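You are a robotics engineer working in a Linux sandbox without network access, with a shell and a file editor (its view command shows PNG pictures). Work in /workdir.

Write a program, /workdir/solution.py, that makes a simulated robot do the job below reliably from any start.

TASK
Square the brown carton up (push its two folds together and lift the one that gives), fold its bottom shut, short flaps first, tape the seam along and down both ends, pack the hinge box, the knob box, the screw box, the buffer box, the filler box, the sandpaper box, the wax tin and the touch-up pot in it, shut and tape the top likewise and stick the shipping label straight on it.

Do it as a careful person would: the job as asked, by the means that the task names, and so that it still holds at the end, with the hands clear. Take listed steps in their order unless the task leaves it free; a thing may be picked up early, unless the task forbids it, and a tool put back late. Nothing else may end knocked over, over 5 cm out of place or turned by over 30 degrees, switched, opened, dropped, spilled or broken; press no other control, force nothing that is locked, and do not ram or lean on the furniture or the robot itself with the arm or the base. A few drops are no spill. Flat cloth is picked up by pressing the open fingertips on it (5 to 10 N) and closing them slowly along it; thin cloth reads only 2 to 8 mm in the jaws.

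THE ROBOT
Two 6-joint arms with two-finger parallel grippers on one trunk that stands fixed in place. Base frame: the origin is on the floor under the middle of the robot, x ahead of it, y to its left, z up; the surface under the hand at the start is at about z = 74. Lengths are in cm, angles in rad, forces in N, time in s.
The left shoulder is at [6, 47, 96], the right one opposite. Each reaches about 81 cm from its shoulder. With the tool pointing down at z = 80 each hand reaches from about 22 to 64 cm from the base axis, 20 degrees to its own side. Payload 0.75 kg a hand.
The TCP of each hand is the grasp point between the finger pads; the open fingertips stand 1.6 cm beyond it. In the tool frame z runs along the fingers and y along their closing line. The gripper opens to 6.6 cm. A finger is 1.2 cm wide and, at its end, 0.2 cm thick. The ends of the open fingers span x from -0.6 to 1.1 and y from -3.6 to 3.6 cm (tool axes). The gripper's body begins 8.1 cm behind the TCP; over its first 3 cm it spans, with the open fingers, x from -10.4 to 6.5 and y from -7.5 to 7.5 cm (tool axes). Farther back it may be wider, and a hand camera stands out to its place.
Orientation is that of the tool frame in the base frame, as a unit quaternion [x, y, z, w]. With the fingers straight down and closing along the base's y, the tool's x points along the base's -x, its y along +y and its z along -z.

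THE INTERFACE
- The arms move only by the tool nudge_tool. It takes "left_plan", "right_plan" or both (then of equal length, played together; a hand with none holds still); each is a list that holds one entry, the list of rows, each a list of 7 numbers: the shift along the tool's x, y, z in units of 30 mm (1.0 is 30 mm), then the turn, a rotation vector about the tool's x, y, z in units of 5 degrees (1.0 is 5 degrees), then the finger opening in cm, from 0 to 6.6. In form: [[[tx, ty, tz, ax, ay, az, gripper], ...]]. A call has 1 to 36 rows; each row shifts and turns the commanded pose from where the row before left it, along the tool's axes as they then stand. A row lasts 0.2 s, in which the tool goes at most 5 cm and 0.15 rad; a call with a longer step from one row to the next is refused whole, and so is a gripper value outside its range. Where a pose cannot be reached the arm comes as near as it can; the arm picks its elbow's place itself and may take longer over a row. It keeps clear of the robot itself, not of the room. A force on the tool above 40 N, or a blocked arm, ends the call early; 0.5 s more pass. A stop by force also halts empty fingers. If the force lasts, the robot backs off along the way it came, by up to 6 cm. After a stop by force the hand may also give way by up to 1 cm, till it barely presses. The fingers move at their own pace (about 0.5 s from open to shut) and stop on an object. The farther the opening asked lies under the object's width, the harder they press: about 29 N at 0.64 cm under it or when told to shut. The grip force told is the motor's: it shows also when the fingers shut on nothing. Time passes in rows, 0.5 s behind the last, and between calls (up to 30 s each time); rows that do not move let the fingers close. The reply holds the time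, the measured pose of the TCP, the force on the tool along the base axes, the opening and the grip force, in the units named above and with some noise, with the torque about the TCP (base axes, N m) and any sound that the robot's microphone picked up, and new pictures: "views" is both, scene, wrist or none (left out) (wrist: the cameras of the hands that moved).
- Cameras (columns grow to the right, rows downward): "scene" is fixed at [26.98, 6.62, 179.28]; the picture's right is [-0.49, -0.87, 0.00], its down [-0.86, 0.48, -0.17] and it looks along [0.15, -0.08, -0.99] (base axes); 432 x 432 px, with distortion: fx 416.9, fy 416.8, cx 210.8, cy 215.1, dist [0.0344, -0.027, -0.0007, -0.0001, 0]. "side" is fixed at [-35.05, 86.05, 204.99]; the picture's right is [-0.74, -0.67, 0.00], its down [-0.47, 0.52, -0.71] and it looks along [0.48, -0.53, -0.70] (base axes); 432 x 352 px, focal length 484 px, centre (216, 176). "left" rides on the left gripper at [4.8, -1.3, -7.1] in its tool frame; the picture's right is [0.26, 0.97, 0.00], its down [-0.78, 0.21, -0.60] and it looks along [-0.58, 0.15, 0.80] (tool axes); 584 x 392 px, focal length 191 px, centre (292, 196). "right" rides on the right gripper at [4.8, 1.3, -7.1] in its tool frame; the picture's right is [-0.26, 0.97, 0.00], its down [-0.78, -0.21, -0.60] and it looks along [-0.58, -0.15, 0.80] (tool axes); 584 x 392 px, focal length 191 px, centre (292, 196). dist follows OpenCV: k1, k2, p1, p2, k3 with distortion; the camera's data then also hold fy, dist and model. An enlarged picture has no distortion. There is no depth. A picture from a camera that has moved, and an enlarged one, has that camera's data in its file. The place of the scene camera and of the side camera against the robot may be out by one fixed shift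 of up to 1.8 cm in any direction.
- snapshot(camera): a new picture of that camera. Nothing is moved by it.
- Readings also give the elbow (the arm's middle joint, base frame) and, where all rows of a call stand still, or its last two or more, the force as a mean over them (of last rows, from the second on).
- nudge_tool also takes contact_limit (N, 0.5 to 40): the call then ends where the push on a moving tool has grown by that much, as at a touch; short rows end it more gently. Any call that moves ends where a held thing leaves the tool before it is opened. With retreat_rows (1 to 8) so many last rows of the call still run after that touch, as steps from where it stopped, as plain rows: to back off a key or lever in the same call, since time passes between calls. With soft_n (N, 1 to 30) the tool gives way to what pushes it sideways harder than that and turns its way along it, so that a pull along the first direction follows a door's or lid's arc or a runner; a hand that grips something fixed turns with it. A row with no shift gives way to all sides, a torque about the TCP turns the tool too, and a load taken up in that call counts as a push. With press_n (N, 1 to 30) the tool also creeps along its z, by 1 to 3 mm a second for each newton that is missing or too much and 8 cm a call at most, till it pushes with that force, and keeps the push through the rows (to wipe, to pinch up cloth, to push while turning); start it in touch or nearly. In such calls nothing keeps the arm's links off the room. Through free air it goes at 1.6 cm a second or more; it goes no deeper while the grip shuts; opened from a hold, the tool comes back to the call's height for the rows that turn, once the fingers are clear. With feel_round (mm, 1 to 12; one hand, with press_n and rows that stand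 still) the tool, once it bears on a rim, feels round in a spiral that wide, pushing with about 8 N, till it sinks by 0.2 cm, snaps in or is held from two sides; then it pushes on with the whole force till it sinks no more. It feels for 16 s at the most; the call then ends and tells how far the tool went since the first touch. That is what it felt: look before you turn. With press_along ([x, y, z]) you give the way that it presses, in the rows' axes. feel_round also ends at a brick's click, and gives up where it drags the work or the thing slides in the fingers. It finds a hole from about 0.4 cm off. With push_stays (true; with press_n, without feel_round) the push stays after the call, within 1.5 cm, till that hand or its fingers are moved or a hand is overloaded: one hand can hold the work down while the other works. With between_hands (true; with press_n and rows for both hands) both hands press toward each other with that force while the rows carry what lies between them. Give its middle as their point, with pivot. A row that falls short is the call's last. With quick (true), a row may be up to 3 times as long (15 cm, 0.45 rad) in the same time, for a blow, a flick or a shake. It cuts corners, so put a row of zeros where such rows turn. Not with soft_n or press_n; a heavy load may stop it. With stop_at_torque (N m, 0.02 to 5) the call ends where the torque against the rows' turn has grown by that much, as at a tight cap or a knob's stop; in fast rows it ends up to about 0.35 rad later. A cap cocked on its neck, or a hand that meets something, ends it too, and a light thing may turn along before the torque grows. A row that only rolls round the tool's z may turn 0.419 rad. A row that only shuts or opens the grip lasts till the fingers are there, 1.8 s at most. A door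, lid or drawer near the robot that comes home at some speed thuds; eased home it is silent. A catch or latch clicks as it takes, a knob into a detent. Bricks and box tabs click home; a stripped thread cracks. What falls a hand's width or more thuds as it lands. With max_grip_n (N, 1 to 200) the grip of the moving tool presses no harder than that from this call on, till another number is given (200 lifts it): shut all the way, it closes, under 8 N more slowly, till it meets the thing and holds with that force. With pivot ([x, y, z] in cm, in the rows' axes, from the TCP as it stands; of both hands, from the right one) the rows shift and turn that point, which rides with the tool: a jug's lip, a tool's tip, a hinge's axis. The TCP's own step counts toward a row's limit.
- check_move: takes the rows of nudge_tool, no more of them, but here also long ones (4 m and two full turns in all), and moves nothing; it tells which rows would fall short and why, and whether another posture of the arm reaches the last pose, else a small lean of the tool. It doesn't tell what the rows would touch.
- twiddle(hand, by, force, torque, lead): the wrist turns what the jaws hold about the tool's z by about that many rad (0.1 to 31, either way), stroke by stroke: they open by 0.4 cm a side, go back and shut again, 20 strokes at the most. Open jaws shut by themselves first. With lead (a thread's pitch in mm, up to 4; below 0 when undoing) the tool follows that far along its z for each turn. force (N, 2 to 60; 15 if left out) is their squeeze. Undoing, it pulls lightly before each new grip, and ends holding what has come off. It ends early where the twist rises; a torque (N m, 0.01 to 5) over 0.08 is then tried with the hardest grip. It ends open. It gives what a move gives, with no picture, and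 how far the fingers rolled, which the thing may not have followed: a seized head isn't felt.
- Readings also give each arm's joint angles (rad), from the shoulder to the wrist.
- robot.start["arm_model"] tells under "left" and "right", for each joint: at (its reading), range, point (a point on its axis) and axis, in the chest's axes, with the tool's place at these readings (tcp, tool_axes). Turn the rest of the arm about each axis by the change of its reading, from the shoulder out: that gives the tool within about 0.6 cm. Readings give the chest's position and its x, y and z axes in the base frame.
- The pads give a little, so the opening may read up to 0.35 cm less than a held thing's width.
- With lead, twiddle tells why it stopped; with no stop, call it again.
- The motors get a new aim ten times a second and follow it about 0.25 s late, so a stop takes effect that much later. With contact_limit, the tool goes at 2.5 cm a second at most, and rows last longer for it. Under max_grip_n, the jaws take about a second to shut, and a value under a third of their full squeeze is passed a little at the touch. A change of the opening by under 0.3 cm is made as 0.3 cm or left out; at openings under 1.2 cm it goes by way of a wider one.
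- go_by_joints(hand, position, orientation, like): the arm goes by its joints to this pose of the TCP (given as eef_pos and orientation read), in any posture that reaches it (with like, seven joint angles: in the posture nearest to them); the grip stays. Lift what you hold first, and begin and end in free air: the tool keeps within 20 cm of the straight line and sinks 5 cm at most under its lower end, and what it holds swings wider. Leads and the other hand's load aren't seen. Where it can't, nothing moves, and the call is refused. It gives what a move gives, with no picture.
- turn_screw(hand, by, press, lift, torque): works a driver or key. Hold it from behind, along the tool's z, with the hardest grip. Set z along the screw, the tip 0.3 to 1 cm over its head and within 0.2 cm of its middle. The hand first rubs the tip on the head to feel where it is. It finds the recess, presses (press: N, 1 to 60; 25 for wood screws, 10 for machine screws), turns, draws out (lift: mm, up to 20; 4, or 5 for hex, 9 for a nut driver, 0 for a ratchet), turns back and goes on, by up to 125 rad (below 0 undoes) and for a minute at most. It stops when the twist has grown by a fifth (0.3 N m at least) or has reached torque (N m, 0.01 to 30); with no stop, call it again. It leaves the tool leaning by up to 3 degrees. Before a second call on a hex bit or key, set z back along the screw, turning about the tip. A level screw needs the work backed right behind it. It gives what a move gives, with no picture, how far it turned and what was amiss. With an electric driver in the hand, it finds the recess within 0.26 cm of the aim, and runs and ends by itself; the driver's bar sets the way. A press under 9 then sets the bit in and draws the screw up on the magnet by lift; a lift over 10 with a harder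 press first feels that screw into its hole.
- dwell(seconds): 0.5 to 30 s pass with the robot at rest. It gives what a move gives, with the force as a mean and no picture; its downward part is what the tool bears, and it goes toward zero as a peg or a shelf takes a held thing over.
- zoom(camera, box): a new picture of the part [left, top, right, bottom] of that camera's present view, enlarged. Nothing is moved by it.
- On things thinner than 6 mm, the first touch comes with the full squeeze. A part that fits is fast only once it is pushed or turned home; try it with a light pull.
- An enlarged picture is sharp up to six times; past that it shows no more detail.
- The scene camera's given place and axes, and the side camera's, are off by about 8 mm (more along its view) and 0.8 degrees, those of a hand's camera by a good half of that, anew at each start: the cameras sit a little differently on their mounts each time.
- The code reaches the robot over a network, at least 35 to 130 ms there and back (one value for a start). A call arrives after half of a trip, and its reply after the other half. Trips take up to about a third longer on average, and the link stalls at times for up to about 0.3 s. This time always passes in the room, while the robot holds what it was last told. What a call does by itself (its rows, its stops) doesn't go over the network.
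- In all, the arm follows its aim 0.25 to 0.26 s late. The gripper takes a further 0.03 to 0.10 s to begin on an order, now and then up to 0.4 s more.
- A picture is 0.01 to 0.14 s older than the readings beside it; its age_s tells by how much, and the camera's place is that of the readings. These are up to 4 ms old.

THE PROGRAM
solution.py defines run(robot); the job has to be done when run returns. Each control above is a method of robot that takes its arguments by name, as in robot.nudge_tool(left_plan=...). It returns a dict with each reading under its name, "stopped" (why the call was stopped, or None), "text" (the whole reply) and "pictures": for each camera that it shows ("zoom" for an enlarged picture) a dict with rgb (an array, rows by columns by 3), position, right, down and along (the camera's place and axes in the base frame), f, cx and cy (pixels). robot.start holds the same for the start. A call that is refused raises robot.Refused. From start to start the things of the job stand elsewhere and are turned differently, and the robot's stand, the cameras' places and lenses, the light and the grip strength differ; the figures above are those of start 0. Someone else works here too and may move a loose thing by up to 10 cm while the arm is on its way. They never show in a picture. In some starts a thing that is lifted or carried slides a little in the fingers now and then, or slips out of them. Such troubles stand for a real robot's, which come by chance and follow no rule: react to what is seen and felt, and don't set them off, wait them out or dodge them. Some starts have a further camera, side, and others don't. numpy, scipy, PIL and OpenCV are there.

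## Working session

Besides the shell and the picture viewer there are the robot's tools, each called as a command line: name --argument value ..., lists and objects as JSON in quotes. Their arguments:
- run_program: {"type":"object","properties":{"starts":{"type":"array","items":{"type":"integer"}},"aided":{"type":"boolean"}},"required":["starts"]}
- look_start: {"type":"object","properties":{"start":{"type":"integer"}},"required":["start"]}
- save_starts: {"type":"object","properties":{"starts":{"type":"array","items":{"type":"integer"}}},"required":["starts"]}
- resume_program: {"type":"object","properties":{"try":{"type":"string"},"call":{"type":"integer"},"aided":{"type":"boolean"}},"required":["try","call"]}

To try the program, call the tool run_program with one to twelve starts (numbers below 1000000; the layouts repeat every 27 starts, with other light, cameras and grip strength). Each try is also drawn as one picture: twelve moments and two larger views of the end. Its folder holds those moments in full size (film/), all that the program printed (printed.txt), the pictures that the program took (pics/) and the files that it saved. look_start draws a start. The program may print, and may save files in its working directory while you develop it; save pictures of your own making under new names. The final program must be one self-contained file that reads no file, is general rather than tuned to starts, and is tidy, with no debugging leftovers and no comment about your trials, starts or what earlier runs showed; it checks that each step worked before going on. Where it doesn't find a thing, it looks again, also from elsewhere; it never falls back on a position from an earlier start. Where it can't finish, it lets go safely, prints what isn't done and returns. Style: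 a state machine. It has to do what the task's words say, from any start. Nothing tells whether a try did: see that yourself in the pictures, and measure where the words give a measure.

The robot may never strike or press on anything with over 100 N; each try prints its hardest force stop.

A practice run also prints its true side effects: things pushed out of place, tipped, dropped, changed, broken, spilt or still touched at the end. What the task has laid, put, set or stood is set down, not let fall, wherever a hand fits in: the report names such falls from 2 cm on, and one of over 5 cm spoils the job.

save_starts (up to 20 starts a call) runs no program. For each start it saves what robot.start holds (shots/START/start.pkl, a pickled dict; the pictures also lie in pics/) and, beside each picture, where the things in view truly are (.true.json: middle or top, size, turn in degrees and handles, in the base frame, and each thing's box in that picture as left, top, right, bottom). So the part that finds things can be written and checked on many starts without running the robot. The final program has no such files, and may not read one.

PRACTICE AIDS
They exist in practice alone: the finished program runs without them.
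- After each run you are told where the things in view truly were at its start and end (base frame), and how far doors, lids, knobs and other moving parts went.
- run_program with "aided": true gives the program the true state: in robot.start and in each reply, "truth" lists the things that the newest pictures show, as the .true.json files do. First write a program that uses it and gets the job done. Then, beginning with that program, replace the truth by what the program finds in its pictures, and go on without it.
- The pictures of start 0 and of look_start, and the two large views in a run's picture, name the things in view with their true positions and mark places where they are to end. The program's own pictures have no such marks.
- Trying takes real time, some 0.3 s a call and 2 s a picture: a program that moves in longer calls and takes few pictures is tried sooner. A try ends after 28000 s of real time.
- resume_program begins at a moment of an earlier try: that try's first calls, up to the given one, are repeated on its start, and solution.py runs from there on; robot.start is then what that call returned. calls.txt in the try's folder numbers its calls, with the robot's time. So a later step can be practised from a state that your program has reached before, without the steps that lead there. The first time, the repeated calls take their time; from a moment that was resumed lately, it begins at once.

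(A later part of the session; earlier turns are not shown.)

run_program --starts '[60,69,62,66,86,71,78,70,80,83,65,75]' --aided true

```text
start 60: the program ran to its end; ended at 649 s after 384 calls; force stops 0; side effects: kit gun is still touched; picture: runs/091_start60/film.png
truly, at the start (base frame, cm): brown carton middle [46.0, 1.5, 74.2], turned -90.0 degrees; hinge box middle [34.3, 21.9, 75.8], turned -177.0 degrees; brown carton inside top [41.5, 1.5, 82.8], turned -90.0 degrees; knob box middle [33.3, 35.2, 76.0], turned 141.0 degrees; screw box middle [52.7, 19.1, 75.4], turned -60.0 degrees; buffer box middle [43.7, 30.4, 75.1], turned 155.0 degrees; filler box middle [63.8, 11.6, 75.1], turned -111.0 degrees; sandpaper box middle [53.5, 37.5, 75.2], turned 166.0 degrees; wax tin middle [42.2, 18.2, 75.3], turned 173.0 degrees; touch-up pot middle [68.2, 30.5, 76.0], turned 52.0 degrees; shipping label middle [70.5, -23.0, 81.5], turned -90.0 degrees; end rail middle [44.0, 47.5, 84.3], turned -90.0 degrees; brown carton front bottom flap middle [36.6, 1.5, 74.2], turned to 0.0 degrees (shut 90.0, open 0.0); brown carton left bottom flap middle [37.0, 5.0, 74.9], turned to 0.0 degrees (shut 90.0, open 0.0); middle rail middle [50.5, 47.5, 84.3], turned -90.0 degrees; brown carton back bottom flap middle [36.6, -15.5, 75.2], turned to 0.0 degrees (shut 90.0, open 0.0)
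truly, at the end (base frame, cm): brown carton middle [33.3, -15.2, 87.6], turned -39.0 degrees; hinge box middle [65.3, 38.5, 75.8], turned 171.0 degrees; brown carton inside top [38.8, -8.5, 92.1], turned -39.0 degrees; knob box middle [33.3, 35.2, 76.0], turned 141.0 degrees; screw box middle [52.7, 19.1, 75.4], turned -60.0 degrees; buffer box middle [43.7, 30.4, 75.1], turned 155.0 degrees; filler box middle [63.8, 11.6, 75.1], turned -111.0 degrees; sandpaper box middle [53.5, 37.5, 75.2], turned 166.0 degrees; wax tin middle [56.0, 28.2, 75.3], turned 32.0 degrees; touch-up pot middle [68.2, 30.5, 76.0], turned 52.0 degrees; shipping label middle [70.5, -23.0, 81.5], turned -90.0 degrees; red tape gun middle [34.4, -5.2, 111.8], turned -22.0 degrees; brown carton left bottom flap middle [32.8, -3.8, 91.3], turned to 104.3 degrees (shut 90.0, open 0.0); brown carton back bottom flap middle [42.1, -5.6, 92.7], turned to 90.6 degrees (shut 90.0, open 0.0); brown carton left wall middle [29.7, -1.0, 87.6], turned to 87.7 degrees (shut 90.0, open 0.0); brown carton back wall middle [44.8, -2.2, 87.6], turned to 92.3 degrees (shut 90.0, open 0.0)
truly, parts that move: brown carton front bottom flap turns from 90 (shut) to 0 (open) degrees: 0 at the start, -1.3 to 90.6 on the way, 90.4 at the end; brown carton left bottom flap turns from 90 (shut) to 0 (open) degrees: 0 at the start, 0 to 172 on the way, 104.3 at the end; brown carton back bottom flap turns from 90 (shut) to 0 (open) degrees: 0 at the start, -2.5 to 90.6 on the way, 90.6 at the end; brown carton right bottom flap turns from 90 (shut) to 0 (open) degrees: -0 at the start, -0 to 172 on the way, 104.6 at the end; brown carton back wall turns from 90 (shut) to 0 (open) degrees: 178 at the start, 45.1 to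 178 on the way, 92.3 at the end; brown carton right wall turns from 90 (shut) to 0 (open) degrees: 2 at the start, 2 to 134.9 on the way, 87.7 at the end; brown carton right top flap turns from 90 (shut) to 0 (open) degrees: -0 at the start, -0 to 0.1 on the way, 0.1 at the end; brown carton back top flap turns from 90 (shut) to 0 (open) degrees: 0 at the start, 0 to 0 on the way, 0 at the end

start 69: the program ran to its end; ended at 605 s after 326 calls; force stops 0; side effects: none; picture: runs/091_start69/film.png
truly, at the start (base frame, cm): brown carton middle [46.0, 1.5, 74.2], turned -90.0 degrees; hinge box middle [32.9, 19.0, 75.8], turned 73.0 degrees; brown carton inside top [41.5, 1.5, 82.8], turned -90.0 degrees; knob box middle [32.4, 32.3, 76.0], turned 118.0 degrees; screw box middle [66.3, 12.0, 75.4], turned 46.0 degrees; buffer box middle [46.3, 35.9, 75.1], turned 18.0 degrees; filler box middle [53.5, 21.5, 75.1], turned -87.0 degrees; sandpaper box middle [54.4, 37.0, 75.2], turned 88.0 degrees; wax tin middle [44.5, 26.7, 75.3], turned -158.0 degrees; touch-up pot middle [65.8, 36.7, 76.0], turned 157.0 degrees; shipping label middle [70.5, -23.0, 81.5], turned -90.0 degrees; end rail middle [44.0, 47.5, 84.3], turned -90.0 degrees; middle rail middle [50.5, 47.5, 84.3], turned -90.0 degrees; brown carton front bottom flap middle [36.6, 1.5, 74.2], turned to 0.0 degrees (shut 90.0, open 0.0); brown carton back bottom flap middle [36.6, -15.5, 75.2], turned to 0.0 degrees (shut 90.0, open 0.0); brown carton left bottom flap middle [37.0, 5.0, 74.9], turned to 0.0 degrees (shut 90.0, open 0.0)
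truly, at the end (base frame, cm): brown carton middle [32.6, -15.1, 87.6], turned -40.0 degrees; hinge box middle [61.4, 28.7, 75.8], turned -18.0 degrees; brown carton inside top [38.2, -8.4, 92.1], turned -40.0 degrees; screw box middle [66.3, 12.0, 75.4], turned 46.0 degrees; buffer box middle [46.3, 35.9, 75.1], turned 18.0 degrees; filler box middle [53.5, 21.5, 75.1], turned -87.0 degrees; sandpaper box middle [54.4, 37.0, 75.2], turned 88.0 degrees; wax tin middle [44.5, 26.7, 75.3], turned -158.0 degrees; touch-up pot middle [65.8, 36.7, 76.0], turned 157.0 degrees; shipping label middle [70.5, -23.0, 81.5], turned -90.0 degrees; brown carton left bottom flap middle [32.2, -3.6, 91.3], turned to 104.3 degrees (shut 90.0, open 0.0); brown carton left wall middle [29.1, -0.8, 87.6], turned to 87.7 degrees (shut 90.0, open 0.0); brown carton front bottom flap middle [35.4, -11.8, 92.7], turned to 90.3 degrees (shut 90.0, open 0.0); brown carton back bottom flap middle [41.5, -5.5, 92.7], turned to 90.6 degrees (shut 90.0, open 0.0); brown carton left top flap middle [29.1, -0.8, 78.7], turned to -0.0 degrees (shut 90.0, open 0.0); brown carton back wall middle [44.3, -2.2, 87.6], turned to 92.3 degrees (shut 90.0, open 0.0)
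truly, parts that move: brown carton front bottom flap turns from 90 (shut) to 0 (open) degrees: 0 at the start, 0 to 90.6 on the way, 90.3 at the end; brown carton back bottom flap turns from 90 (shut) to 0 (open) degrees: 0 at the start, -2.5 to 90.7 on the way, 90.6 at the end; brown carton left bottom flap turns from 90 (shut) to 0 (open) degrees: 0 at the start, 0 to 172 on the way, 104.3 at the end; brown carton right bottom flap turns from 90 (shut) to 0 (open) degrees: -0 at the start, -0 to 172 on the way, 104.4 at the end; brown carton back wall turns from 90 (shut) to 0 (open) degrees: 178 at the start, 45 to 178 on the way, 92.3 at the end; brown carton right wall turns from 90 (shut) to 0 (open) degrees: 2 at the start, 2 to 135 on the way, 87.7 at the end; brown carton right top flap turns from 90 (shut) to 0 (open) degrees: -0 at the start, -0 to 0.4 on the way, 0.3 at the end; brown carton back top flap turns from 90 (shut) to 0 (open) degrees: 0 at the start, 0 to 0 on the way, 0 at the end

start 62: the program ran to its end; ended at 437 s after 241 calls; force stops 0; side effects: none; picture: runs/091_start62/film.png
truly, at the start (base frame, cm): brown carton middle [44.8, -2.0, 74.2], turned -85.0 degrees; hinge box middle [32.7, 13.5, 75.8], turned -7.0 degrees; brown carton inside top [40.3, -2.4, 82.8], turned -85.0 degrees; knob box middle [31.6, 23.3, 76.0], turned -139.0 degrees; screw box middle [47.7, 19.2, 75.4], turned -98.0 degrees; buffer box middle [41.1, 22.5, 75.1], turned 90.0 degrees; filler box middle [61.3, 35.6, 75.1], turned -143.0 degrees; sandpaper box middle [62.2, 8.1, 75.2], turned -87.0 degrees; wax tin middle [58.6, 25.3, 75.3], turned -154.0 degrees; touch-up pot middle [49.1, 28.5, 76.0], turned 159.0 degrees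; shipping label middle [66.2, -26.3, 81.5], turned -94.0 degrees; end rail middle [39.0, 42.5, 84.3], turned -90.0 degrees; middle rail middle [45.5, 42.5, 84.3], turned -90.0 degrees; brown carton left bottom flap middle [35.5, 0.7, 74.9], turned to 0.0 degrees (shut 90.0, open 0.0); pin hinge middle [30.5, 39.7, 76.0], turned -90.0 degrees; brown carton left wall middle [44.5, 1.5, 74.9], turned to 2.0 degrees (shut 90.0, open 0.0)
truly, at the end (base frame, cm): brown carton middle [30.0, -14.5, 87.6], turned -35.0 degrees; hinge box middle [27.7, 30.7, 75.8], turned -67.0 degrees; brown carton inside top [35.0, -7.4, 92.1], turned -35.0 degrees; knob box middle [39.7, 32.3, 76.0], turned 127.0 degrees; screw box middle [47.7, 19.2, 75.4], turned -98.0 degrees; buffer box middle [41.1, 22.5, 75.1], turned 90.0 degrees; filler box middle [61.3, 35.6, 75.1], turned -143.0 degrees; sandpaper box middle [62.2, 8.1, 75.2], turned -87.0 degrees; wax tin middle [58.6, 25.3, 75.3], turned -154.0 degrees; touch-up pot middle [49.1, 28.5, 76.0], turned 159.0 degrees; shipping label middle [66.2, -26.3, 81.5], turned -94.0 degrees; brown carton left bottom flap middle [28.6, -3.0, 91.2], turned to 104.6 degrees (shut 90.0, open 0.0); brown carton left wall middle [25.3, -0.5, 87.6], turned to 88.1 degrees (shut 90.0, open 0.0); brown carton front bottom flap middle [32.5, -11.0, 92.7], turned to 89.7 degrees (shut 90.0, open 0.0); brown carton right bottom flap middle [41.8, -12.1, 91.2], turned to 104.7 degrees (shut 90.0, open 0.0); brown carton back bottom flap middle [38.0, -4.2, 92.7], turned to 90.6 degrees (shut 90.0, open 0.0)
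truly, parts that move: brown carton left bottom flap turns from 90 (shut) to 0 (open) degrees: 0 at the start, 0 to 172 on the way, 104.6 at the end; brown carton left wall turns from 90 (shut) to 0 (open) degrees: 2 at the start, 2 to 104.2 on the way, 88.1 at the end; brown carton back bottom flap turns from 90 (shut) to 0 (open) degrees: 0 at the start, -2.5 to 90.7 on the way, 90.6 at the end; brown carton right bottom flap turns from 90 (shut) to 0 (open) degrees: -0 at the start, -0 to 172 on the way, 104.7 at the end; brown carton front bottom flap turns from 90 (shut) to 0 (open) degrees: 0 at the start, -1.3 to 89.8 on the way, 89.7 at the end; brown carton back wall turns from 90 (shut) to 0 (open) degrees: 178 at the start, 45.7 to 178 on the way, 91.9 at the end; brown carton right wall turns from 90 (shut) to 0 (open) degrees: 2 at the start, 2 to 134.3 on the way, 88.1 at the end; brown carton back top flap turns from 90 (shut) to 0 (open) degrees: 0 at the start, 0 to 0 on the way, 0 at the end

start 66: the program ran to its end; ended at 503 s after 268 calls; force stops 0; side effects: none; picture: runs/091_start66/film.png
truly, at the start (base frame, cm): brown carton middle [33.9, -6.2, 74.2], turned -82.0 degrees; hinge box middle [31.7, 16.4, 75.8], turned -75.0 degrees; brown carton inside top [29.5, -6.8, 82.8], turned -82.0 degrees; knob box middle [31.9, 25.6, 76.0], turned -84.0 degrees; screw box middle [41.5, 20.3, 75.4], turned 63.0 degrees; buffer box middle [40.6, 29.5, 75.1], turned 153.0 degrees; filler box middle [41.5, 10.9, 75.1], turned -157.0 degrees; sandpaper box middle [57.2, 29.8, 75.2], turned 65.0 degrees; wax tin middle [55.4, 16.6, 75.3], turned 117.0 degrees; touch-up pot middle [61.4, -3.3, 76.0], turned 166.0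 degrees; shipping label middle [68.3, -25.2, 81.5], turned -109.0 degrees; end rail middle [39.0, 42.5, 84.3], turned -90.0 degrees; brown carton left wall middle [33.5, -2.7, 74.9], turned to 2.0 degrees (shut 90.0, open 0.0); middle rail middle [45.5, 42.5, 84.3], turned -90.0 degrees; brown carton left top flap middle [42.4, -1.5, 74.9], turned to 0.0 degrees (shut 90.0, open 0.0); brown carton left bottom flap middle [24.6, -3.9, 74.9], turned to 0.0 degrees (shut 90.0, open 0.0)
truly, at the end (base frame, cm): brown carton middle [29.5, -15.5, 87.6], turned -37.0 degrees; hinge box middle [63.9, 43.3, 75.8], turned 176.0 degrees; brown carton inside top [34.7, -8.6, 92.1], turned -37.0 degrees; knob box middle [49.2, 25.5, 76.0], turned -26.0 degrees; screw box middle [41.5, 20.3, 75.4], turned 63.0 degrees; buffer box middle [40.6, 29.5, 75.1], turned 153.0 degrees; filler box middle [55.0, 7.4, 75.1], turned -39.0 degrees; sandpaper box middle [57.2, 29.8, 75.2], turned 65.0 degrees; wax tin middle [55.4, 16.6, 75.3], turned 117.0 degrees; touch-up pot middle [61.4, -3.3, 76.0], turned 166.0 degrees; shipping label middle [68.3, -25.2, 81.5], turned -109.0 degrees; brown carton left bottom flap middle [28.5, -4.0, 91.2], turned to 104.6 degrees (shut 90.0, open 0.0); brown carton left wall middle [25.2, -1.4, 87.6], turned to 88.1 degrees (shut 90.0, open 0.0); brown carton front bottom flap middle [32.1, -12.1, 92.7], turned to 90.4 degrees (shut 90.0, open 0.0); brown carton back bottom flap middle [37.8, -5.4, 92.7], turned to 90.6 degrees (shut 90.0, open 0.0); brown carton left top flap middle [25.2, -1.4, 78.7], turned to 0.0 degrees (shut 90.0, open 0.0)
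truly, parts that move: brown carton left wall turns from 90 (shut) to 0 (open) degrees: 2 at the start, 2 to 101.7 on the way, 88.1 at the end; brown carton left top flap turns from 90 (shut) to 0 (open) degrees: 0 at the start, 0 to 0 on the way, 0 at the end; brown carton left bottom flap turns from 90 (shut) to 0 (open) degrees: 0 at the start, 0 to 172 on the way, 104.6 at the end; brown carton back wall turns from 90 (shut) to 0 (open) degrees: 178 at the start, 47.3 to 178 on the way, 91.9 at the end; brown carton back bottom flap turns from 90 (shut) to 0 (open) degrees: 0 at the start, -2.5 to 90.7 on the way, 90.6 at the end; brown carton front bottom flap turns from 90 (shut) to 0 (open) degrees: 0 at the start, -1.3 to 90.8 on the way, 90.4 at the end; brown carton right top flap turns from 90 (shut) to 0 (open) degrees: -0 at the start, -0 to -0 on the way, -0 at the end; brown carton back top flap turns from 90 (shut) to 0 (open) degrees: 0 at the start, 0 to 0 on the way, 0 at the end

start 86: the program ran to its end; ended at 325 s after 168 calls; force stops 0; side effects: none; picture: runs/091_start86/film.png
truly, at the start (base frame, cm): brown carton middle [38.2, -15.1, 74.2], turned -81.0 degrees; hinge box middle [32.6, 6.7, 75.8], turned 67.0 degrees; brown carton inside top [33.8, -15.7, 82.8], turned -81.0 degrees; knob box middle [31.7, 17.4, 76.0], turned -95.0 degrees; screw box middle [42.0, 2.9, 75.4], turned -90.0 degrees; buffer box middle [41.9, 14.5, 75.1], turned 49.0 degrees; filler box middle [49.8, 4.8, 75.1], turned 4.0 degrees; sandpaper box middle [53.0, 18.5, 75.2], turned -65.0 degrees; wax tin middle [64.3, -24.8, 75.3], turned 6.0 degrees; touch-up pot middle [65.4, 27.2, 76.0], turned -12.0 degrees; shipping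 label middle [68.1, -35.9, 81.5], turned -102.0 degrees; drilled stile middle [38.0, 62.5, 76.0], turned -90.0 degrees; plain stile middle [31.5, 62.5, 76.0], turned -90.0 degrees; brown carton left wall middle [37.7, -11.6, 74.9], turned to 2.0 degrees (shut 90.0, open 0.0); brown carton front bottom flap middle [28.9, -16.5, 74.2], turned to 0.0 degrees (shut 90.0, open 0.0); brown carton left bottom flap middle [28.8, -12.9, 74.9], turned to 0.0 degrees (shut 90.0, open 0.0)
truly, at the end (base frame, cm): brown carton middle [33.5, 8.3, 74.2], turned -92.0 degrees; hinge box middle [64.5, -57.2, 75.8], turned -10.0 degrees; brown carton inside top [29.0, 8.5, 82.8], turned -92.0 degrees; knob box middle [59.9, 42.1, 76.0], turned -94.0 degrees; screw box middle [58.3, 10.7, 75.4], turned -33.0 degrees; buffer box middle [44.0, 23.2, 75.1], turned 53.0 degrees; filler box middle [50.5, 5.1, 75.1], turned -2.0 degrees; sandpaper box middle [53.0, 18.5, 75.2], turned -65.0 degrees; wax tin middle [64.3, -24.8, 75.3], turned 6.0 degrees; touch-up pot middle [65.4, 27.2, 76.0], turned -12.0 degrees; shipping label middle [68.1, -35.9, 81.5], turned -102.0 degrees; end rail middle [39.0, 32.5, 84.3], turned -90.0 degrees; middle rail middle [45.5, 32.5, 84.3], turned -90.0 degrees; pin hinge middle [30.5, 37.3, 76.0], turned -90.0 degrees; end rail middle [52.0, 32.5, 84.3], turned -90.0 degrees; hinge block middle [30.5, 33.5, 75.0], turned -90.0 degrees
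truly, parts that move: brown carton left wall turns from 90 (shut) to 0 (open) degrees: 2 at the start, 2 to 92.3 on the way, 26.5 at the end; brown carton front bottom flap turns from 90 (shut) to 0 (open) degrees: 0 at the start, 0 to 0.1 on the way, 0.1 at the end; brown carton left bottom flap turns from 90 (shut) to 0 (open) degrees: 0 at the start, 0 to 1.2 on the way, 1.1 at the end; brown carton back bottom flap turns from 90 (shut) to 0 (open) degrees: 0 at the start, 0 to 0.1 on the way, 0.1 at the end; brown carton back top flap turns from 90 (shut) to 0 (open) degrees: 0 at the start, 0 to 0.1 on the way, 0.1 at the end; brown carton left top flap turns from 90 (shut) to 0 (open) degrees: 0 at the start, 0 to 0.2 on the way, 0.2 at the end; brown carton front top flap turns from 90 (shut) to 0 (open) degrees: 0 at the start, 0 to 0.3 on the way, 0.3 at the end; brown carton back wall turns from 90 (shut) to 0 (open) degrees: 178 at the start, 87.7 to 178 on the way, 153.5 at the end

start 71: the program ran to its end; ended at 479 s after 257 calls; force stops 0; side effects: none; picture: runs/091_start71/film.png
truly, at the start (base frame, cm): brown carton middle [38.6, -13.6, 74.2], turned -91.0 degrees; hinge box middle [41.4, 4.9, 75.8], turned 141.0 degrees; brown carton inside top [34.2, -13.5, 82.8], turned -91.0 degrees; knob box middle [34.0, 19.9, 76.0], turned 112.0 degrees; screw box middle [59.9, 10.5, 75.4], turned 141.0 degrees; buffer box middle [63.6, -7.8, 75.1], turned -90.0 degrees; filler box middle [58.9, -24.7, 75.1], turned -16.0 degrees; sandpaper box middle [42.6, 22.3, 75.2], turned 98.0 degrees; wax tin middle [51.0, 4.1, 75.3], turned -122.0 degrees; touch-up pot middle [32.3, 5.6, 76.0], turned -158.0 degrees; shipping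 label middle [75.3, -38.0, 81.5], turned -70.0 degrees; brown carton back wall middle [38.2, -30.6, 75.2], turned to 178.0 degrees (shut 90.0, open 0.0); brown carton back bottom flap middle [28.8, -30.4, 75.2], turned to 0.0 degrees (shut 90.0, open 0.0); brown carton right wall middle [38.1, -34.2, 74.5], turned to 2.0 degrees (shut 90.0, open 0.0); brown carton back top flap middle [47.6, -30.9, 75.2], turned to 0.0 degrees (shut 90.0, open 0.0); brown carton right bottom flap middle [29.1, -33.9, 74.5], turned to -0.0 degrees (shut 90.0, open 0.0)
truly, at the end (base frame, cm): brown carton middle [30.5, -15.6, 87.6], turned -36.0 degrees; hinge box middle [53.4, 20.9, 75.8], turned 152.0 degrees; brown carton inside top [35.6, -8.5, 92.1], turned -36.0 degrees; knob box middle [60.1, 43.3, 76.0], turned -3.0 degrees; screw box middle [59.9, 10.5, 75.4], turned 141.0 degrees; buffer box middle [63.6, -7.8, 75.1], turned -90.0 degrees; filler box middle [58.9, -24.7, 75.1], turned -16.0 degrees; sandpaper box middle [42.6, 22.3, 75.2], turned 98.0 degrees; wax tin middle [51.0, 4.1, 75.3], turned -122.0 degrees; touch-up pot middle [44.1, 13.6, 76.0], turned 162.0 degrees; shipping label middle [75.3, -38.0, 81.5], turned -70.0 degrees; brown carton left bottom flap middle [29.3, -4.2, 91.3], turned to 104.4 degrees (shut 90.0, open 0.0); brown carton left wall middle [26.0, -1.6, 87.6], turned to 87.7 degrees (shut 90.0, open 0.0); brown carton front bottom flap middle [33.1, -12.1, 92.8], turned to 89.4 degrees (shut 90.0, open 0.0); brown carton back bottom flap middle [38.7, -5.4, 92.7], turned to 90.6 degrees (shut 90.0, open 0.0); brown carton left top flap middle [26.0, -1.6, 78.7], turned to -0.0 degrees (shut 90.0, open 0.0)
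truly, parts that move: brown carton back wall turns from 90 (shut) to 0 (open) degrees: 178 at the start, 45 to 178 on the way, 92.3 at the end; brown carton back bottom flap turns from 90 (shut) to 0 (open) degrees: 0 at the start, -2.5 to 90.6 on the way, 90.6 at the end; brown carton right wall turns from 90 (shut) to 0 (open) degrees: 2 at the start, 2 to 135 on the way, 87.7 at the end; brown carton back top flap turns from 90 (shut) to 0 (open) degrees: 0 at the start, 0 to 0 on the way, 0 at the end; brown carton right bottom flap turns from 90 (shut) to 0 (open) degrees: -0 at the start, -0.2 to 172 on the way, 104.5 at the end; brown carton left bottom flap turns from 90 (shut) to 0 (open) degrees: 0 at the start, -1.1 to 172 on the way, 104.4 at the end; brown carton front bottom flap turns from 90 (shut) to 0 (open) degrees: 0 at the start, 0 to 90.6 on the way, 89.4 at the end; brown carton left wall turns from 90 (shut) to 0 (open) degrees: 2 at the start, 2 to 110.5 on the way, 87.7 at the end

start 78: the program ran to its end; ended at 391 s after 212 calls; force stops 0; side effects: none; picture: runs/091_start78/film.png
truly, at the start (base frame, cm): brown carton middle [36.1, -1.8, 74.2], turned -88.0 degrees; hinge box middle [30.8, 29.6, 75.8], turned -81.0 degrees; brown carton inside top [31.7, -2.0, 82.8], turned -88.0 degrees; knob box middle [37.0, 19.9, 76.0], turned 69.0 degrees; screw box middle [52.2, 19.0, 75.4], turned 61.0 degrees; buffer box middle [61.3, 38.7, 75.1], turned -147.0 degrees; filler box middle [55.9, 27.8, 75.1], turned 38.0 degrees; sandpaper box middle [39.2, 37.5, 75.2], turned 168.0 degrees; wax tin middle [57.7, -7.6, 75.3], turned -118.0 degrees; touch-up pot middle [63.8, 10.8, 76.0], turned -64.0 degrees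; shipping label middle [63.0, -21.1, 81.5], turned -108.0 degrees; brown carton left wall middle [36.0, 1.7, 74.9], turned to 2.0 degrees (shut 90.0, open 0.0); end rail middle [39.0, 47.5, 84.3], turned -90.0 degrees; brown carton back wall middle [36.8, -18.8, 75.2], turned to 178.0 degrees (shut 90.0, open 0.0); brown carton front bottom flap middle [26.7, -2.2, 74.2], turned to 0.0 degrees (shut 90.0, open 0.0); brown carton left bottom flap middle [27.0, 1.3, 74.9], turned to 0.0 degrees (shut 90.0, open 0.0)
truly, at the end (base frame, cm): brown carton middle [30.4, -15.8, 87.6], turned -36.0 degrees; hinge box middle [30.8, 29.6, 75.8], turned -81.0 degrees; brown carton inside top [35.5, -8.8, 92.1], turned -36.0 degrees; knob box middle [43.4, 22.3, 76.0], turned -33.0 degrees; screw box middle [52.2, 19.0, 75.4], turned 61.0 degrees; buffer box middle [61.3, 38.7, 75.1], turned -147.0 degrees; filler box middle [55.9, 27.8, 75.1], turned 38.0 degrees; sandpaper box middle [39.2, 37.5, 75.2], turned 168.0 degrees; wax tin middle [57.7, -7.6, 75.3], turned -118.0 degrees; touch-up pot middle [63.8, 10.8, 76.0], turned -64.0 degrees; shipping label middle [63.0, -21.1, 81.5], turned -108.0 degrees; brown carton left bottom flap middle [29.2, -4.4, 91.2], turned to 104.7 degrees (shut 90.0, open 0.0); brown carton left wall middle [25.9, -1.9, 87.6], turned to 87.7 degrees (shut 90.0, open 0.0); brown carton front bottom flap middle [32.9, -12.3, 92.7], turned to 90.0 degrees (shut 90.0, open 0.0); brown carton right bottom flap middle [42.3, -13.6, 91.2], turned to 104.7 degrees (shut 90.0, open 0.0); brown carton back bottom flap middle [38.6, -5.7, 92.7], turned to 90.6 degrees (shut 90.0, open 0.0)
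truly, parts that move: brown carton left wall turns from 90 (shut) to 0 (open) degrees: 2 at the start, 2 to 103 on the way, 87.7 at the end; brown carton back wall turns from 90 (shut) to 0 (open) degrees: 178 at the start, 45 to 178 on the way, 92.3 at the end; brown carton front bottom flap turns from 90 (shut) to 0 (open) degrees: 0 at the start, 0 to 90.2 on the way, 90 at the end; brown carton left bottom flap turns from 90 (shut) to 0 (open) degrees: 0 at the start, 0 to 172 on the way, 104.7 at the end; brown carton back bottom flap turns from 90 (shut) to 0 (open) degrees: 0 at the start, -2.5 to 90.6 on the way, 90.6 at the end; brown carton right bottom flap turns from 90 (shut) to 0 (open) degrees: -0 at the start, -0 to 172 on the way, 104.7 at the end; brown carton right wall turns from 90 (shut) to 0 (open) degrees: 2 at the start, 2 to 135 on the way, 87.7 at the end; brown carton right top flap turns from 90 (shut) to 0 (open) degrees: -0 at the start, -0 to -0 on the way, -0 at the end

start 70: the program ran to its end; ended at 465 s after 246 calls; force stops 0; side effects: none; picture: runs/091_start70/film.png
truly, at the start (base frame, cm): brown carton middle [41.0, 6.5, 74.2], turned -90.0 degrees; hinge box middle [37.0, 22.6, 75.8], turned 178.0 degrees; brown carton inside top [36.5, 6.5, 82.8], turned -90.0 degrees; knob box middle [37.1, 32.0, 76.0], turned 6.0 degrees; screw box middle [62.1, 19.1, 75.4], turned -79.0 degrees; buffer box middle [48.1, 25.7, 75.1], turned -146.0 degrees; filler box middle [59.9, 10.2, 75.1], turned 68.0 degrees; sandpaper box middle [44.3, 43.3, 75.2], turned -147.0 degrees; wax tin middle [61.0, 30.0, 75.3], turned -62.0 degrees; touch-up pot middle [58.3, 44.8, 76.0], turned 82.0 degrees;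 shipping label middle [65.5, -18.0, 81.5], turned -90.0 degrees; end rail middle [39.0, 52.5, 84.3], turned -90.0 degrees; middle rail middle [45.5, 52.5, 84.3], turned -90.0 degrees; end rail middle [52.0, 52.5, 84.3], turned -90.0 degrees; pin hinge middle [30.5, 49.7, 76.0], turned -90.0 degrees; brown carton back bottom flap middle [31.6, -10.5, 75.2], turned to 0.0 degrees (shut 90.0, open 0.0)
truly, at the end (base frame, cm): brown carton middle [30.2, -15.8, 87.6], turned -37.0 degrees; hinge box middle [50.5, 36.2, 75.8], turned 167.0 degrees; brown carton inside top [35.5, -8.9, 92.1], turned -37.0 degrees; knob box middle [35.6, 37.6, 76.0], turned -18.0 degrees; screw box middle [62.1, 19.1, 75.4], turned -79.0 degrees; buffer box middle [48.1, 25.7, 75.1], turned -146.0 degrees; filler box middle [59.9, 10.2, 75.1], turned 68.0 degrees; sandpaper box middle [44.3, 43.3, 75.2], turned -147.0 degrees; wax tin middle [61.0, 30.0, 75.3], turned -62.0 degrees; touch-up pot middle [58.3, 44.8, 76.0], turned 82.0 degrees; shipping label middle [65.5, -18.0, 81.5], turned -90.0 degrees; brown carton front bottom flap middle [32.8, -12.3, 92.7], turned to 90.4 degrees (shut 90.0, open 0.0); brown carton left wall middle [26.1, -1.7, 87.6], turned to 87.7 degrees (shut 90.0, open 0.0); brown carton left bottom flap middle [29.3, -4.3, 91.2], turned to 105.3 degrees (shut 90.0, open 0.0); brown carton right bottom flap middle [42.2, -13.8, 91.2], turned to 105.4 degrees (shut 90.0, open 0.0); brown carton back bottom flap middle [38.6, -5.8, 92.7], turned to 90.6 degrees (shut 90.0, open 0.0)
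truly, parts that move: brown carton back bottom flap turns from 90 (shut) to 0 (open) degrees: 0 at the start, -2.5 to 90.8 on the way, 90.6 at the end; brown carton left bottom flap turns from 90 (shut) to 0 (open) degrees: 0 at the start, 0 to 172 on the way, 105.3 at the end; brown carton right bottom flap turns from 90 (shut) to 0 (open) degrees: -0 at the start, -0 to 172 on the way, 105.4 at the end; brown carton front bottom flap turns from 90 (shut) to 0 (open) degrees: 0 at the start, 0 to 90.5 on the way, 90.4 at the end; brown carton left wall turns from 90 (shut) to 0 (open) degrees: 2 at the start, 2 to 95.7 on the way, 87.7 at the end; brown carton back wall turns from 90 (shut) to 0 (open) degrees: 178 at the start, 45 to 178 on the way, 92.3 at the end; brown carton left top flap turns from 90 (shut) to 0 (open) degrees: 0 at the start, 0 to 0 on the way, 0 at the end; brown carton front top flap turns from 90 (shut) to 0 (open) degrees: 0 at the start, -0.5 to 0 on the way, -0.5 at the end

start 80: the program ran to its end; ended at 407 s after 228 calls; force stops 0; side effects: none; picture: runs/091_start80/film.png
truly, at the start (base frame, cm): brown carton middle [41.0, 6.5, 74.2], turned -90.0 degrees; hinge box middle [31.1, 32.2, 75.8], turned 166.0 degrees; brown carton inside top [36.5, 6.5, 82.8], turned -90.0 degrees; knob box middle [32.8, 42.3, 76.0], turned -80.0 degrees; screw box middle [46.2, 28.0, 75.4], turned -4.0 degrees; buffer box middle [62.8, 19.3, 75.1], turned 115.0 degrees; filler box middle [64.3, 8.0, 75.1], turned 42.0 degrees; sandpaper box middle [48.6, 42.9, 75.2], turned 95.0 degrees; wax tin middle [55.0, 21.6, 75.3], turned 7.0 degrees; touch-up pot middle [60.3, 36.2, 76.0], turned -81.0 degrees; shipping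 label middle [65.5, -18.0, 81.5], turned -90.0 degrees; end rail middle [39.0, 52.5, 84.3], turned -90.0 degrees; middle rail middle [45.5, 52.5, 84.3], turned -90.0 degrees; end rail middle [52.0, 52.5, 84.3], turned -90.0 degrees; brown carton back bottom flap middle [31.6, -10.5, 75.2], turned to 0.0 degrees (shut 90.0, open 0.0); pin hinge middle [30.5, 49.7, 76.0], turned -90.0 degrees
truly, at the end (base frame, cm): brown carton middle [30.7, -15.6, 87.6], turned -34.0 degrees; hinge box middle [31.1, 32.2, 75.8], turned 166.0 degrees; brown carton inside top [35.5, -8.4, 92.1], turned -34.0 degrees; knob box middle [32.8, 42.3, 76.0], turned -80.0 degrees; screw box middle [46.2, 28.0, 75.4], turned -4.0 degrees; buffer box middle [62.8, 19.3, 75.1], turned 115.0 degrees; filler box middle [64.3, 8.0, 75.1], turned 42.0 degrees; sandpaper box middle [48.6, 42.9, 75.2], turned 95.0 degrees; wax tin middle [55.0, 21.6, 75.3], turned 7.0 degrees; touch-up pot middle [60.3, 36.2, 76.0], turned -81.0 degrees; shipping label middle [65.5, -18.0, 81.5], turned -90.0 degrees; brown carton left bottom flap middle [29.1, -4.2, 91.3], turned to 104.3 degrees (shut 90.0, open 0.0); brown carton left wall middle [25.7, -1.7, 87.6], turned to 87.7 degrees (shut 90.0, open 0.0); brown carton front bottom flap middle [33.1, -12.0, 92.7], turned to 90.5 degrees (shut 90.0, open 0.0); brown carton right bottom flap middle [42.5, -12.9, 91.2], turned to 104.5 degrees (shut 90.0, open 0.0); brown carton back bottom flap middle [38.5, -5.1, 92.7], turned to 90.6 degrees (shut 90.0, open 0.0)
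truly, parts that move: brown carton back bottom flap turns from 90 (shut) to 0 (open) degrees: 0 at the start, -2.5 to 90.7 on the way, 90.6 at the end; brown carton left bottom flap turns from 90 (shut) to 0 (open) degrees: 0 at the start, 0 to 172 on the way, 104.3 at the end; brown carton right bottom flap turns from 90 (shut) to 0 (open) degrees: -0 at the start, -0 to 172 on the way, 104.5 at the end; brown carton front bottom flap turns from 90 (shut) to 0 (open) degrees: 0 at the start, 0 to 90.6 on the way, 90.5 at the end; brown carton left wall turns from 90 (shut) to 0 (open) degrees: 2 at the start, 2 to 108.4 on the way, 87.7 at the end; brown carton left top flap turns from 90 (shut) to 0 (open) degrees: 0 at the start, 0 to 0 on the way, -0 at the end; brown carton front top flap turns from 90 (shut) to 0 (open) degrees: 0 at the start, -0.3 to 0 on the way, -0.3 at the end; brown carton back wall turns from 90 (shut) to 0 (open) degrees: 178 at the start, 45.6 to 178 on the way, 92.3 at the end

start 83: the program ran to its end; ended at 565 s after 284 calls; force stops 1, the hardest at 40 N; side effects: none; picture: runs/091_start83/film.png
truly, at the start (base frame, cm): brown carton middle [41.0, -3.5, 74.2], turned -90.0 degrees; hinge box middle [37.1, 13.9, 75.8], turned -92.0 degrees; brown carton inside top [36.5, -3.5, 82.8], turned -90.0 degrees; knob box middle [27.5, 25.7, 76.0], turned 158.0 degrees; screw box middle [65.2, 21.4, 75.4], turned -82.0 degrees; buffer box middle [35.7, 29.5, 75.1], turned -169.0 degrees; filler box middle [52.3, 16.1, 75.1], turned -78.0 degrees; sandpaper box middle [47.8, 30.5, 75.2], turned -45.0 degrees; wax tin middle [61.5, -5.5, 75.3], turned -15.0 degrees; touch-up pot middle [36.5, 22.1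, 76.0], turned -11.0 degrees; shipping label middle [65.5, -28.0, 81.5], turned -90.0 degrees; middle rail middle [45.5, 42.5, 84.3], turned -90.0 degrees; end rail middle [39.0, 42.5, 84.3], turned -90.0 degrees; end rail middle [52.0, 42.5, 84.3], turned -90.0 degrees; rail rack middle [45.5, 42.5, 75.4], turned -90.0 degrees; pin hinge middle [30.5, 39.7, 76.0], turned -90.0 degrees
truly, at the end (base frame, cm): brown carton middle [30.4, -15.3, 87.6], turned -34.0 degrees; hinge box middle [62.7, 41.1, 75.8], turned 173.0 degrees; brown carton inside top [35.2, -8.1, 92.1], turned -34.0 degrees; knob box middle [27.0, 29.0, 76.0], turned -40.0 degrees; screw box middle [65.2, 21.4, 75.4], turned -82.0 degrees; filler box middle [52.3, 16.1, 75.1], turned -78.0 degrees; sandpaper box middle [47.8, 30.5, 75.2], turned -45.0 degrees; wax tin middle [61.5, -5.5, 75.3], turned -15.0 degrees; touch-up pot middle [56.8, 33.7, 76.0], turned -87.0 degrees; shipping label middle [65.5, -28.0, 81.5], turned -90.0 degrees; brown carton left bottom flap middle [28.8, -3.9, 91.2], turned to 104.4 degrees (shut 90.0, open 0.0); brown carton left wall middle [25.4, -1.4, 87.6], turned to 87.7 degrees (shut 90.0, open 0.0); brown carton front bottom flap middle [32.8, -11.7, 92.7], turned to 90.2 degrees (shut 90.0, open 0.0); brown carton back bottom flap middle [38.2, -4.9, 92.7], turned to 90.6 degrees (shut 90.0, open 0.0); brown carton left top flap middle [25.4, -1.4, 78.7], turned to -0.0 degrees (shut 90.0, open 0.0); brown carton right bottom flap middle [42.2, -12.7, 91.2], turned to 104.6 degrees (shut 90.0, open 0.0)
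truly, parts that move: brown carton back bottom flap turns from 90 (shut) to 0 (open) degrees: 0 at the start, -2.5 to 90.7 on the way, 90.6 at the end; brown carton back wall turns from 90 (shut) to 0 (open) degrees: 178 at the start, 45 to 178 on the way, 92.3 at the end; brown carton right bottom flap turns from 90 (shut) to 0 (open) degrees: -0 at the start, -0 to 172 on the way, 104.6 at the end; brown carton front bottom flap turns from 90 (shut) to 0 (open) degrees: 0 at the start, -1.4 to 90.6 on the way, 90.2 at the end; brown carton right wall turns from 90 (shut) to 0 (open) degrees: 2 at the start, 2 to 135 on the way, 87.7 at the end; brown carton right top flap turns from 90 (shut) to 0 (open) degrees: -0 at the start, -0 to -0 on the way, -0 at the end; brown carton back top flap turns from 90 (shut) to 0 (open) degrees: 0 at the start, -0.2 to 0.3 on the way, 0.3 at the end; brown carton left wall turns from 90 (shut) to 0 (open) degrees: 2 at the start, 2 to 106.3 on the way, 87.7 at the end

start 65: the program ran to its end; ended at 451 s after 239 calls; force stops 0; side effects: none; picture: runs/091_start65/film.png
truly, at the start (base frame, cm): brown carton middle [42.6, 4.7, 74.2], turned -88.0 degrees; hinge box middle [26.6, 24.3, 75.8], turned -88.0 degrees; brown carton inside top [38.2, 4.5, 82.8], turned -88.0 degrees; knob box middle [33.9, 36.0, 76.0], turned 8.0 degrees; screw box middle [62.1, 8.3, 75.4], turned -28.0 degrees; buffer box middle [55.3, 30.8, 75.1], turned 7.0 degrees; filler box middle [62.3, 19.4, 75.1], turned 105.0 degrees; sandpaper box middle [44.9, 36.6, 75.2], turned 89.0 degrees; wax tin middle [36.8, 26.5, 75.3], turned -178.0 degrees; touch-up pot middle [48.7, 23.0, 76.0], turned -41.0 degrees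; shipping label middle [63.1, -15.3, 81.5], turned -116.0 degrees; brown carton back bottom flap middle [33.9, -12.6, 75.2], turned to 0.0 degrees (shut 90.0, open 0.0); brown carton back wall middle [43.2, -12.3, 75.2], turned to 178.0 degrees (shut 90.0, open 0.0); brown carton right bottom flap middle [34.4, -16.1, 74.5], turned to -0.0 degrees (shut 90.0, open 0.0); brown carton front bottom flap middle [33.3, 4.3, 74.2], turned to 0.0 degrees (shut 90.0, open 0.0); brown carton left bottom flap middle [33.5, 7.9, 74.9], turned to 0.0 degrees (shut 90.0, open 0.0)
truly, at the end (base frame, cm): brown carton middle [30.6, -15.2, 87.6], turned -39.0 degrees; hinge box middle [54.4, 40.3, 75.8], turned 172.0 degrees; brown carton inside top [36.0, -8.4, 92.1], turned -39.0 degrees; knob box middle [33.9, 36.0, 76.0], turned 8.0 degrees; screw box middle [62.1, 8.3, 75.4], turned -28.0 degrees; buffer box middle [55.3, 30.8, 75.1], turned 7.0 degrees; filler box middle [62.3, 19.4, 75.1], turned 105.0 degrees; sandpaper box middle [44.9, 36.6, 75.2], turned 89.0 degrees; wax tin middle [36.8, 26.5, 75.3], turned -178.0 degrees; touch-up pot middle [48.7, 23.0, 76.0], turned -41.0 degrees; shipping label middle [63.1, -15.3, 81.5], turned -116.0 degrees; brown carton left bottom flap middle [30.0, -3.7, 91.2], turned to 104.7 degrees (shut 90.0, open 0.0); brown carton left wall middle [26.8, -1.0, 87.6], turned to 87.7 degrees (shut 90.0, open 0.0); brown carton front bottom flap middle [33.3, -11.8, 92.7], turned to 90.2 degrees (shut 90.0, open 0.0); brown carton right bottom flap middle [42.7, -13.5, 91.2], turned to 104.7 degrees (shut 90.0, open 0.0); brown carton back bottom flap middle [39.3, -5.4, 92.7], turned to 90.6 degrees (shut 90.0, open 0.0)
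truly, parts that move: brown carton back bottom flap turns from 90 (shut) to 0 (open) degrees: 0 at the start, -2.6 to 90.6 on the way, 90.6 at the end; brown carton back wall turns from 90 (shut) to 0 (open) degrees: 178 at the start, 45 to 178 on the way, 92.3 at the end; brown carton right bottom flap turns from 90 (shut) to 0 (open) degrees: -0 at the start, -0 to 172 on the way, 104.7 at the end; brown carton front bottom flap turns from 90 (shut) to 0 (open) degrees: 0 at the start, 0 to 90.4 on the way, 90.2 at the end; brown carton left bottom flap turns from 90 (shut) to 0 (open) degrees: 0 at the start, -1.5 to 172 on the way, 104.7 at the end; brown carton right wall turns from 90 (shut) to 0 (open) degrees: 2 at the start, 2 to 135 on the way, 87.7 at the end; brown carton left top flap turns from 90 (shut) to 0 (open) degrees: 0 at the start, 0 to 0 on the way, 0 at the end; brown carton right top flap turns from 90 (shut) to 0 (open) degrees: -0 at the start, -0 to 5 on the way, 1.1 at the end

start 75: the program ran to its end; ended at 445 s after 238 calls; force stops 0; side effects: none; picture: runs/091_start75/film.png
truly, at the start (base frame, cm): brown carton middle [41.0, -8.5, 74.2], turned -90.0 degrees; hinge box middle [32.5, 10.2, 75.8], turned -20.0 degrees; brown carton inside top [36.5, -8.5, 82.8], turned -90.0 degrees; knob box middle [32.7, 18.0, 76.0], turned -180.0 degrees; screw box middle [64.3, 13.1, 75.4], turned 2.0 degrees; buffer box middle [38.2, 25.1, 75.1], turned 165.0 degrees; filler box middle [59.7, 3.6, 75.1], turned 169.0 degrees; sandpaper box middle [51.8, 21.1, 75.2], turned -95.0 degrees; wax tin middle [63.8, -9.7, 75.3], turned 73.0 degrees; touch-up pot middle [64.2, 27.2, 76.0], turned 144.0 degrees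; shipping label middle [65.5, -33.0, 81.5], turned -90.0 degrees; brown carton back wall middle [41.0, -25.5, 75.2], turned to 178.0 degrees (shut 90.0, open 0.0); brown carton back bottom flap middle [31.6, -25.5, 75.2], turned to 0.0 degrees (shut 90.0, open 0.0); brown carton right wall middle [41.0, -29.0, 74.5], turned to 2.0 degrees (shut 90.0, open 0.0); brown carton front bottom flap middle [31.6, -8.5, 74.2], turned to 0.0 degrees (shut 90.0, open 0.0); brown carton right bottom flap middle [32.0, -29.0, 74.5], turned to -0.0 degrees (shut 90.0, open 0.0)
truly, at the end (base frame, cm): brown carton middle [29.9, -15.2, 87.6], turned -38.0 degrees; hinge box middle [43.8, 19.4, 75.8], turned -36.0 degrees; brown carton inside top [35.3, -8.4, 92.1], turned -38.0 degrees; knob box middle [61.7, 43.3, 76.0], turned 87.0 degrees; screw box middle [64.3, 13.1, 75.4], turned 2.0 degrees; buffer box middle [38.2, 25.1, 75.1], turned 165.0 degrees; filler box middle [59.7, 3.6, 75.1], turned 169.0 degrees; wax tin middle [63.8, -9.7, 75.3], turned 73.0 degrees; touch-up pot middle [64.2, 27.2, 76.0], turned 144.0 degrees; shipping label middle [65.5, -33.0, 81.5], turned -90.0 degrees; brown carton front bottom flap middle [32.6, -11.8, 92.7], turned to 90.5 degrees (shut 90.0, open 0.0); brown carton left bottom flap middle [29.1, -3.7, 91.1], turned to 106.7 degrees (shut 90.0, open 0.0); brown carton left wall middle [26.0, -1.0, 87.6], turned to 87.6 degrees (shut 90.0, open 0.0); brown carton back bottom flap middle [38.5, -5.4, 92.7], turned to 90.7 degrees (shut 90.0, open 0.0); brown carton right bottom flap middle [42.0, -13.4, 91.1], turned to 107.1 degrees (shut 90.0, open 0.0); brown carton front top flap middle [29.9, -15.2, 78.3], turned to -0.5 degrees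 (shut 90.0, open 0.0)
truly, parts that move: brown carton back wall turns from 90 (shut) to 0 (open) degrees: 178 at the start, 46.5 to 178 on the way, 92.4 at the end; brown carton back bottom flap turns from 90 (shut) to 0 (open) degrees: 0 at the start, -2.5 to 90.7 on the way, 90.7 at the end; brown carton right wall turns from 90 (shut) to 0 (open) degrees: 2 at the start, 2 to 133.5 on the way, 87.6 at the end; brown carton front bottom flap turns from 90 (shut) to 0 (open) degrees: 0 at the start, -1.3 to 90.7 on the way, 90.5 at the end; brown carton right bottom flap turns from 90 (shut) to 0 (open) degrees: -0 at the start, -0 to 172 on the way, 107.1 at the end; brown carton left bottom flap turns from 90 (shut) to 0 (open) degrees: 0 at the start, 0 to 172 on the way, 106.7 at the end; brown carton back top flap turns from 90 (shut) to 0 (open) degrees: 0 at the start, 0 to 0.1 on the way, 0.1 at the end; brown carton right top flap turns from 90 (shut) to 0 (open) degrees: -0 at the start, -0 to -0 on the way, -0 at the end
```

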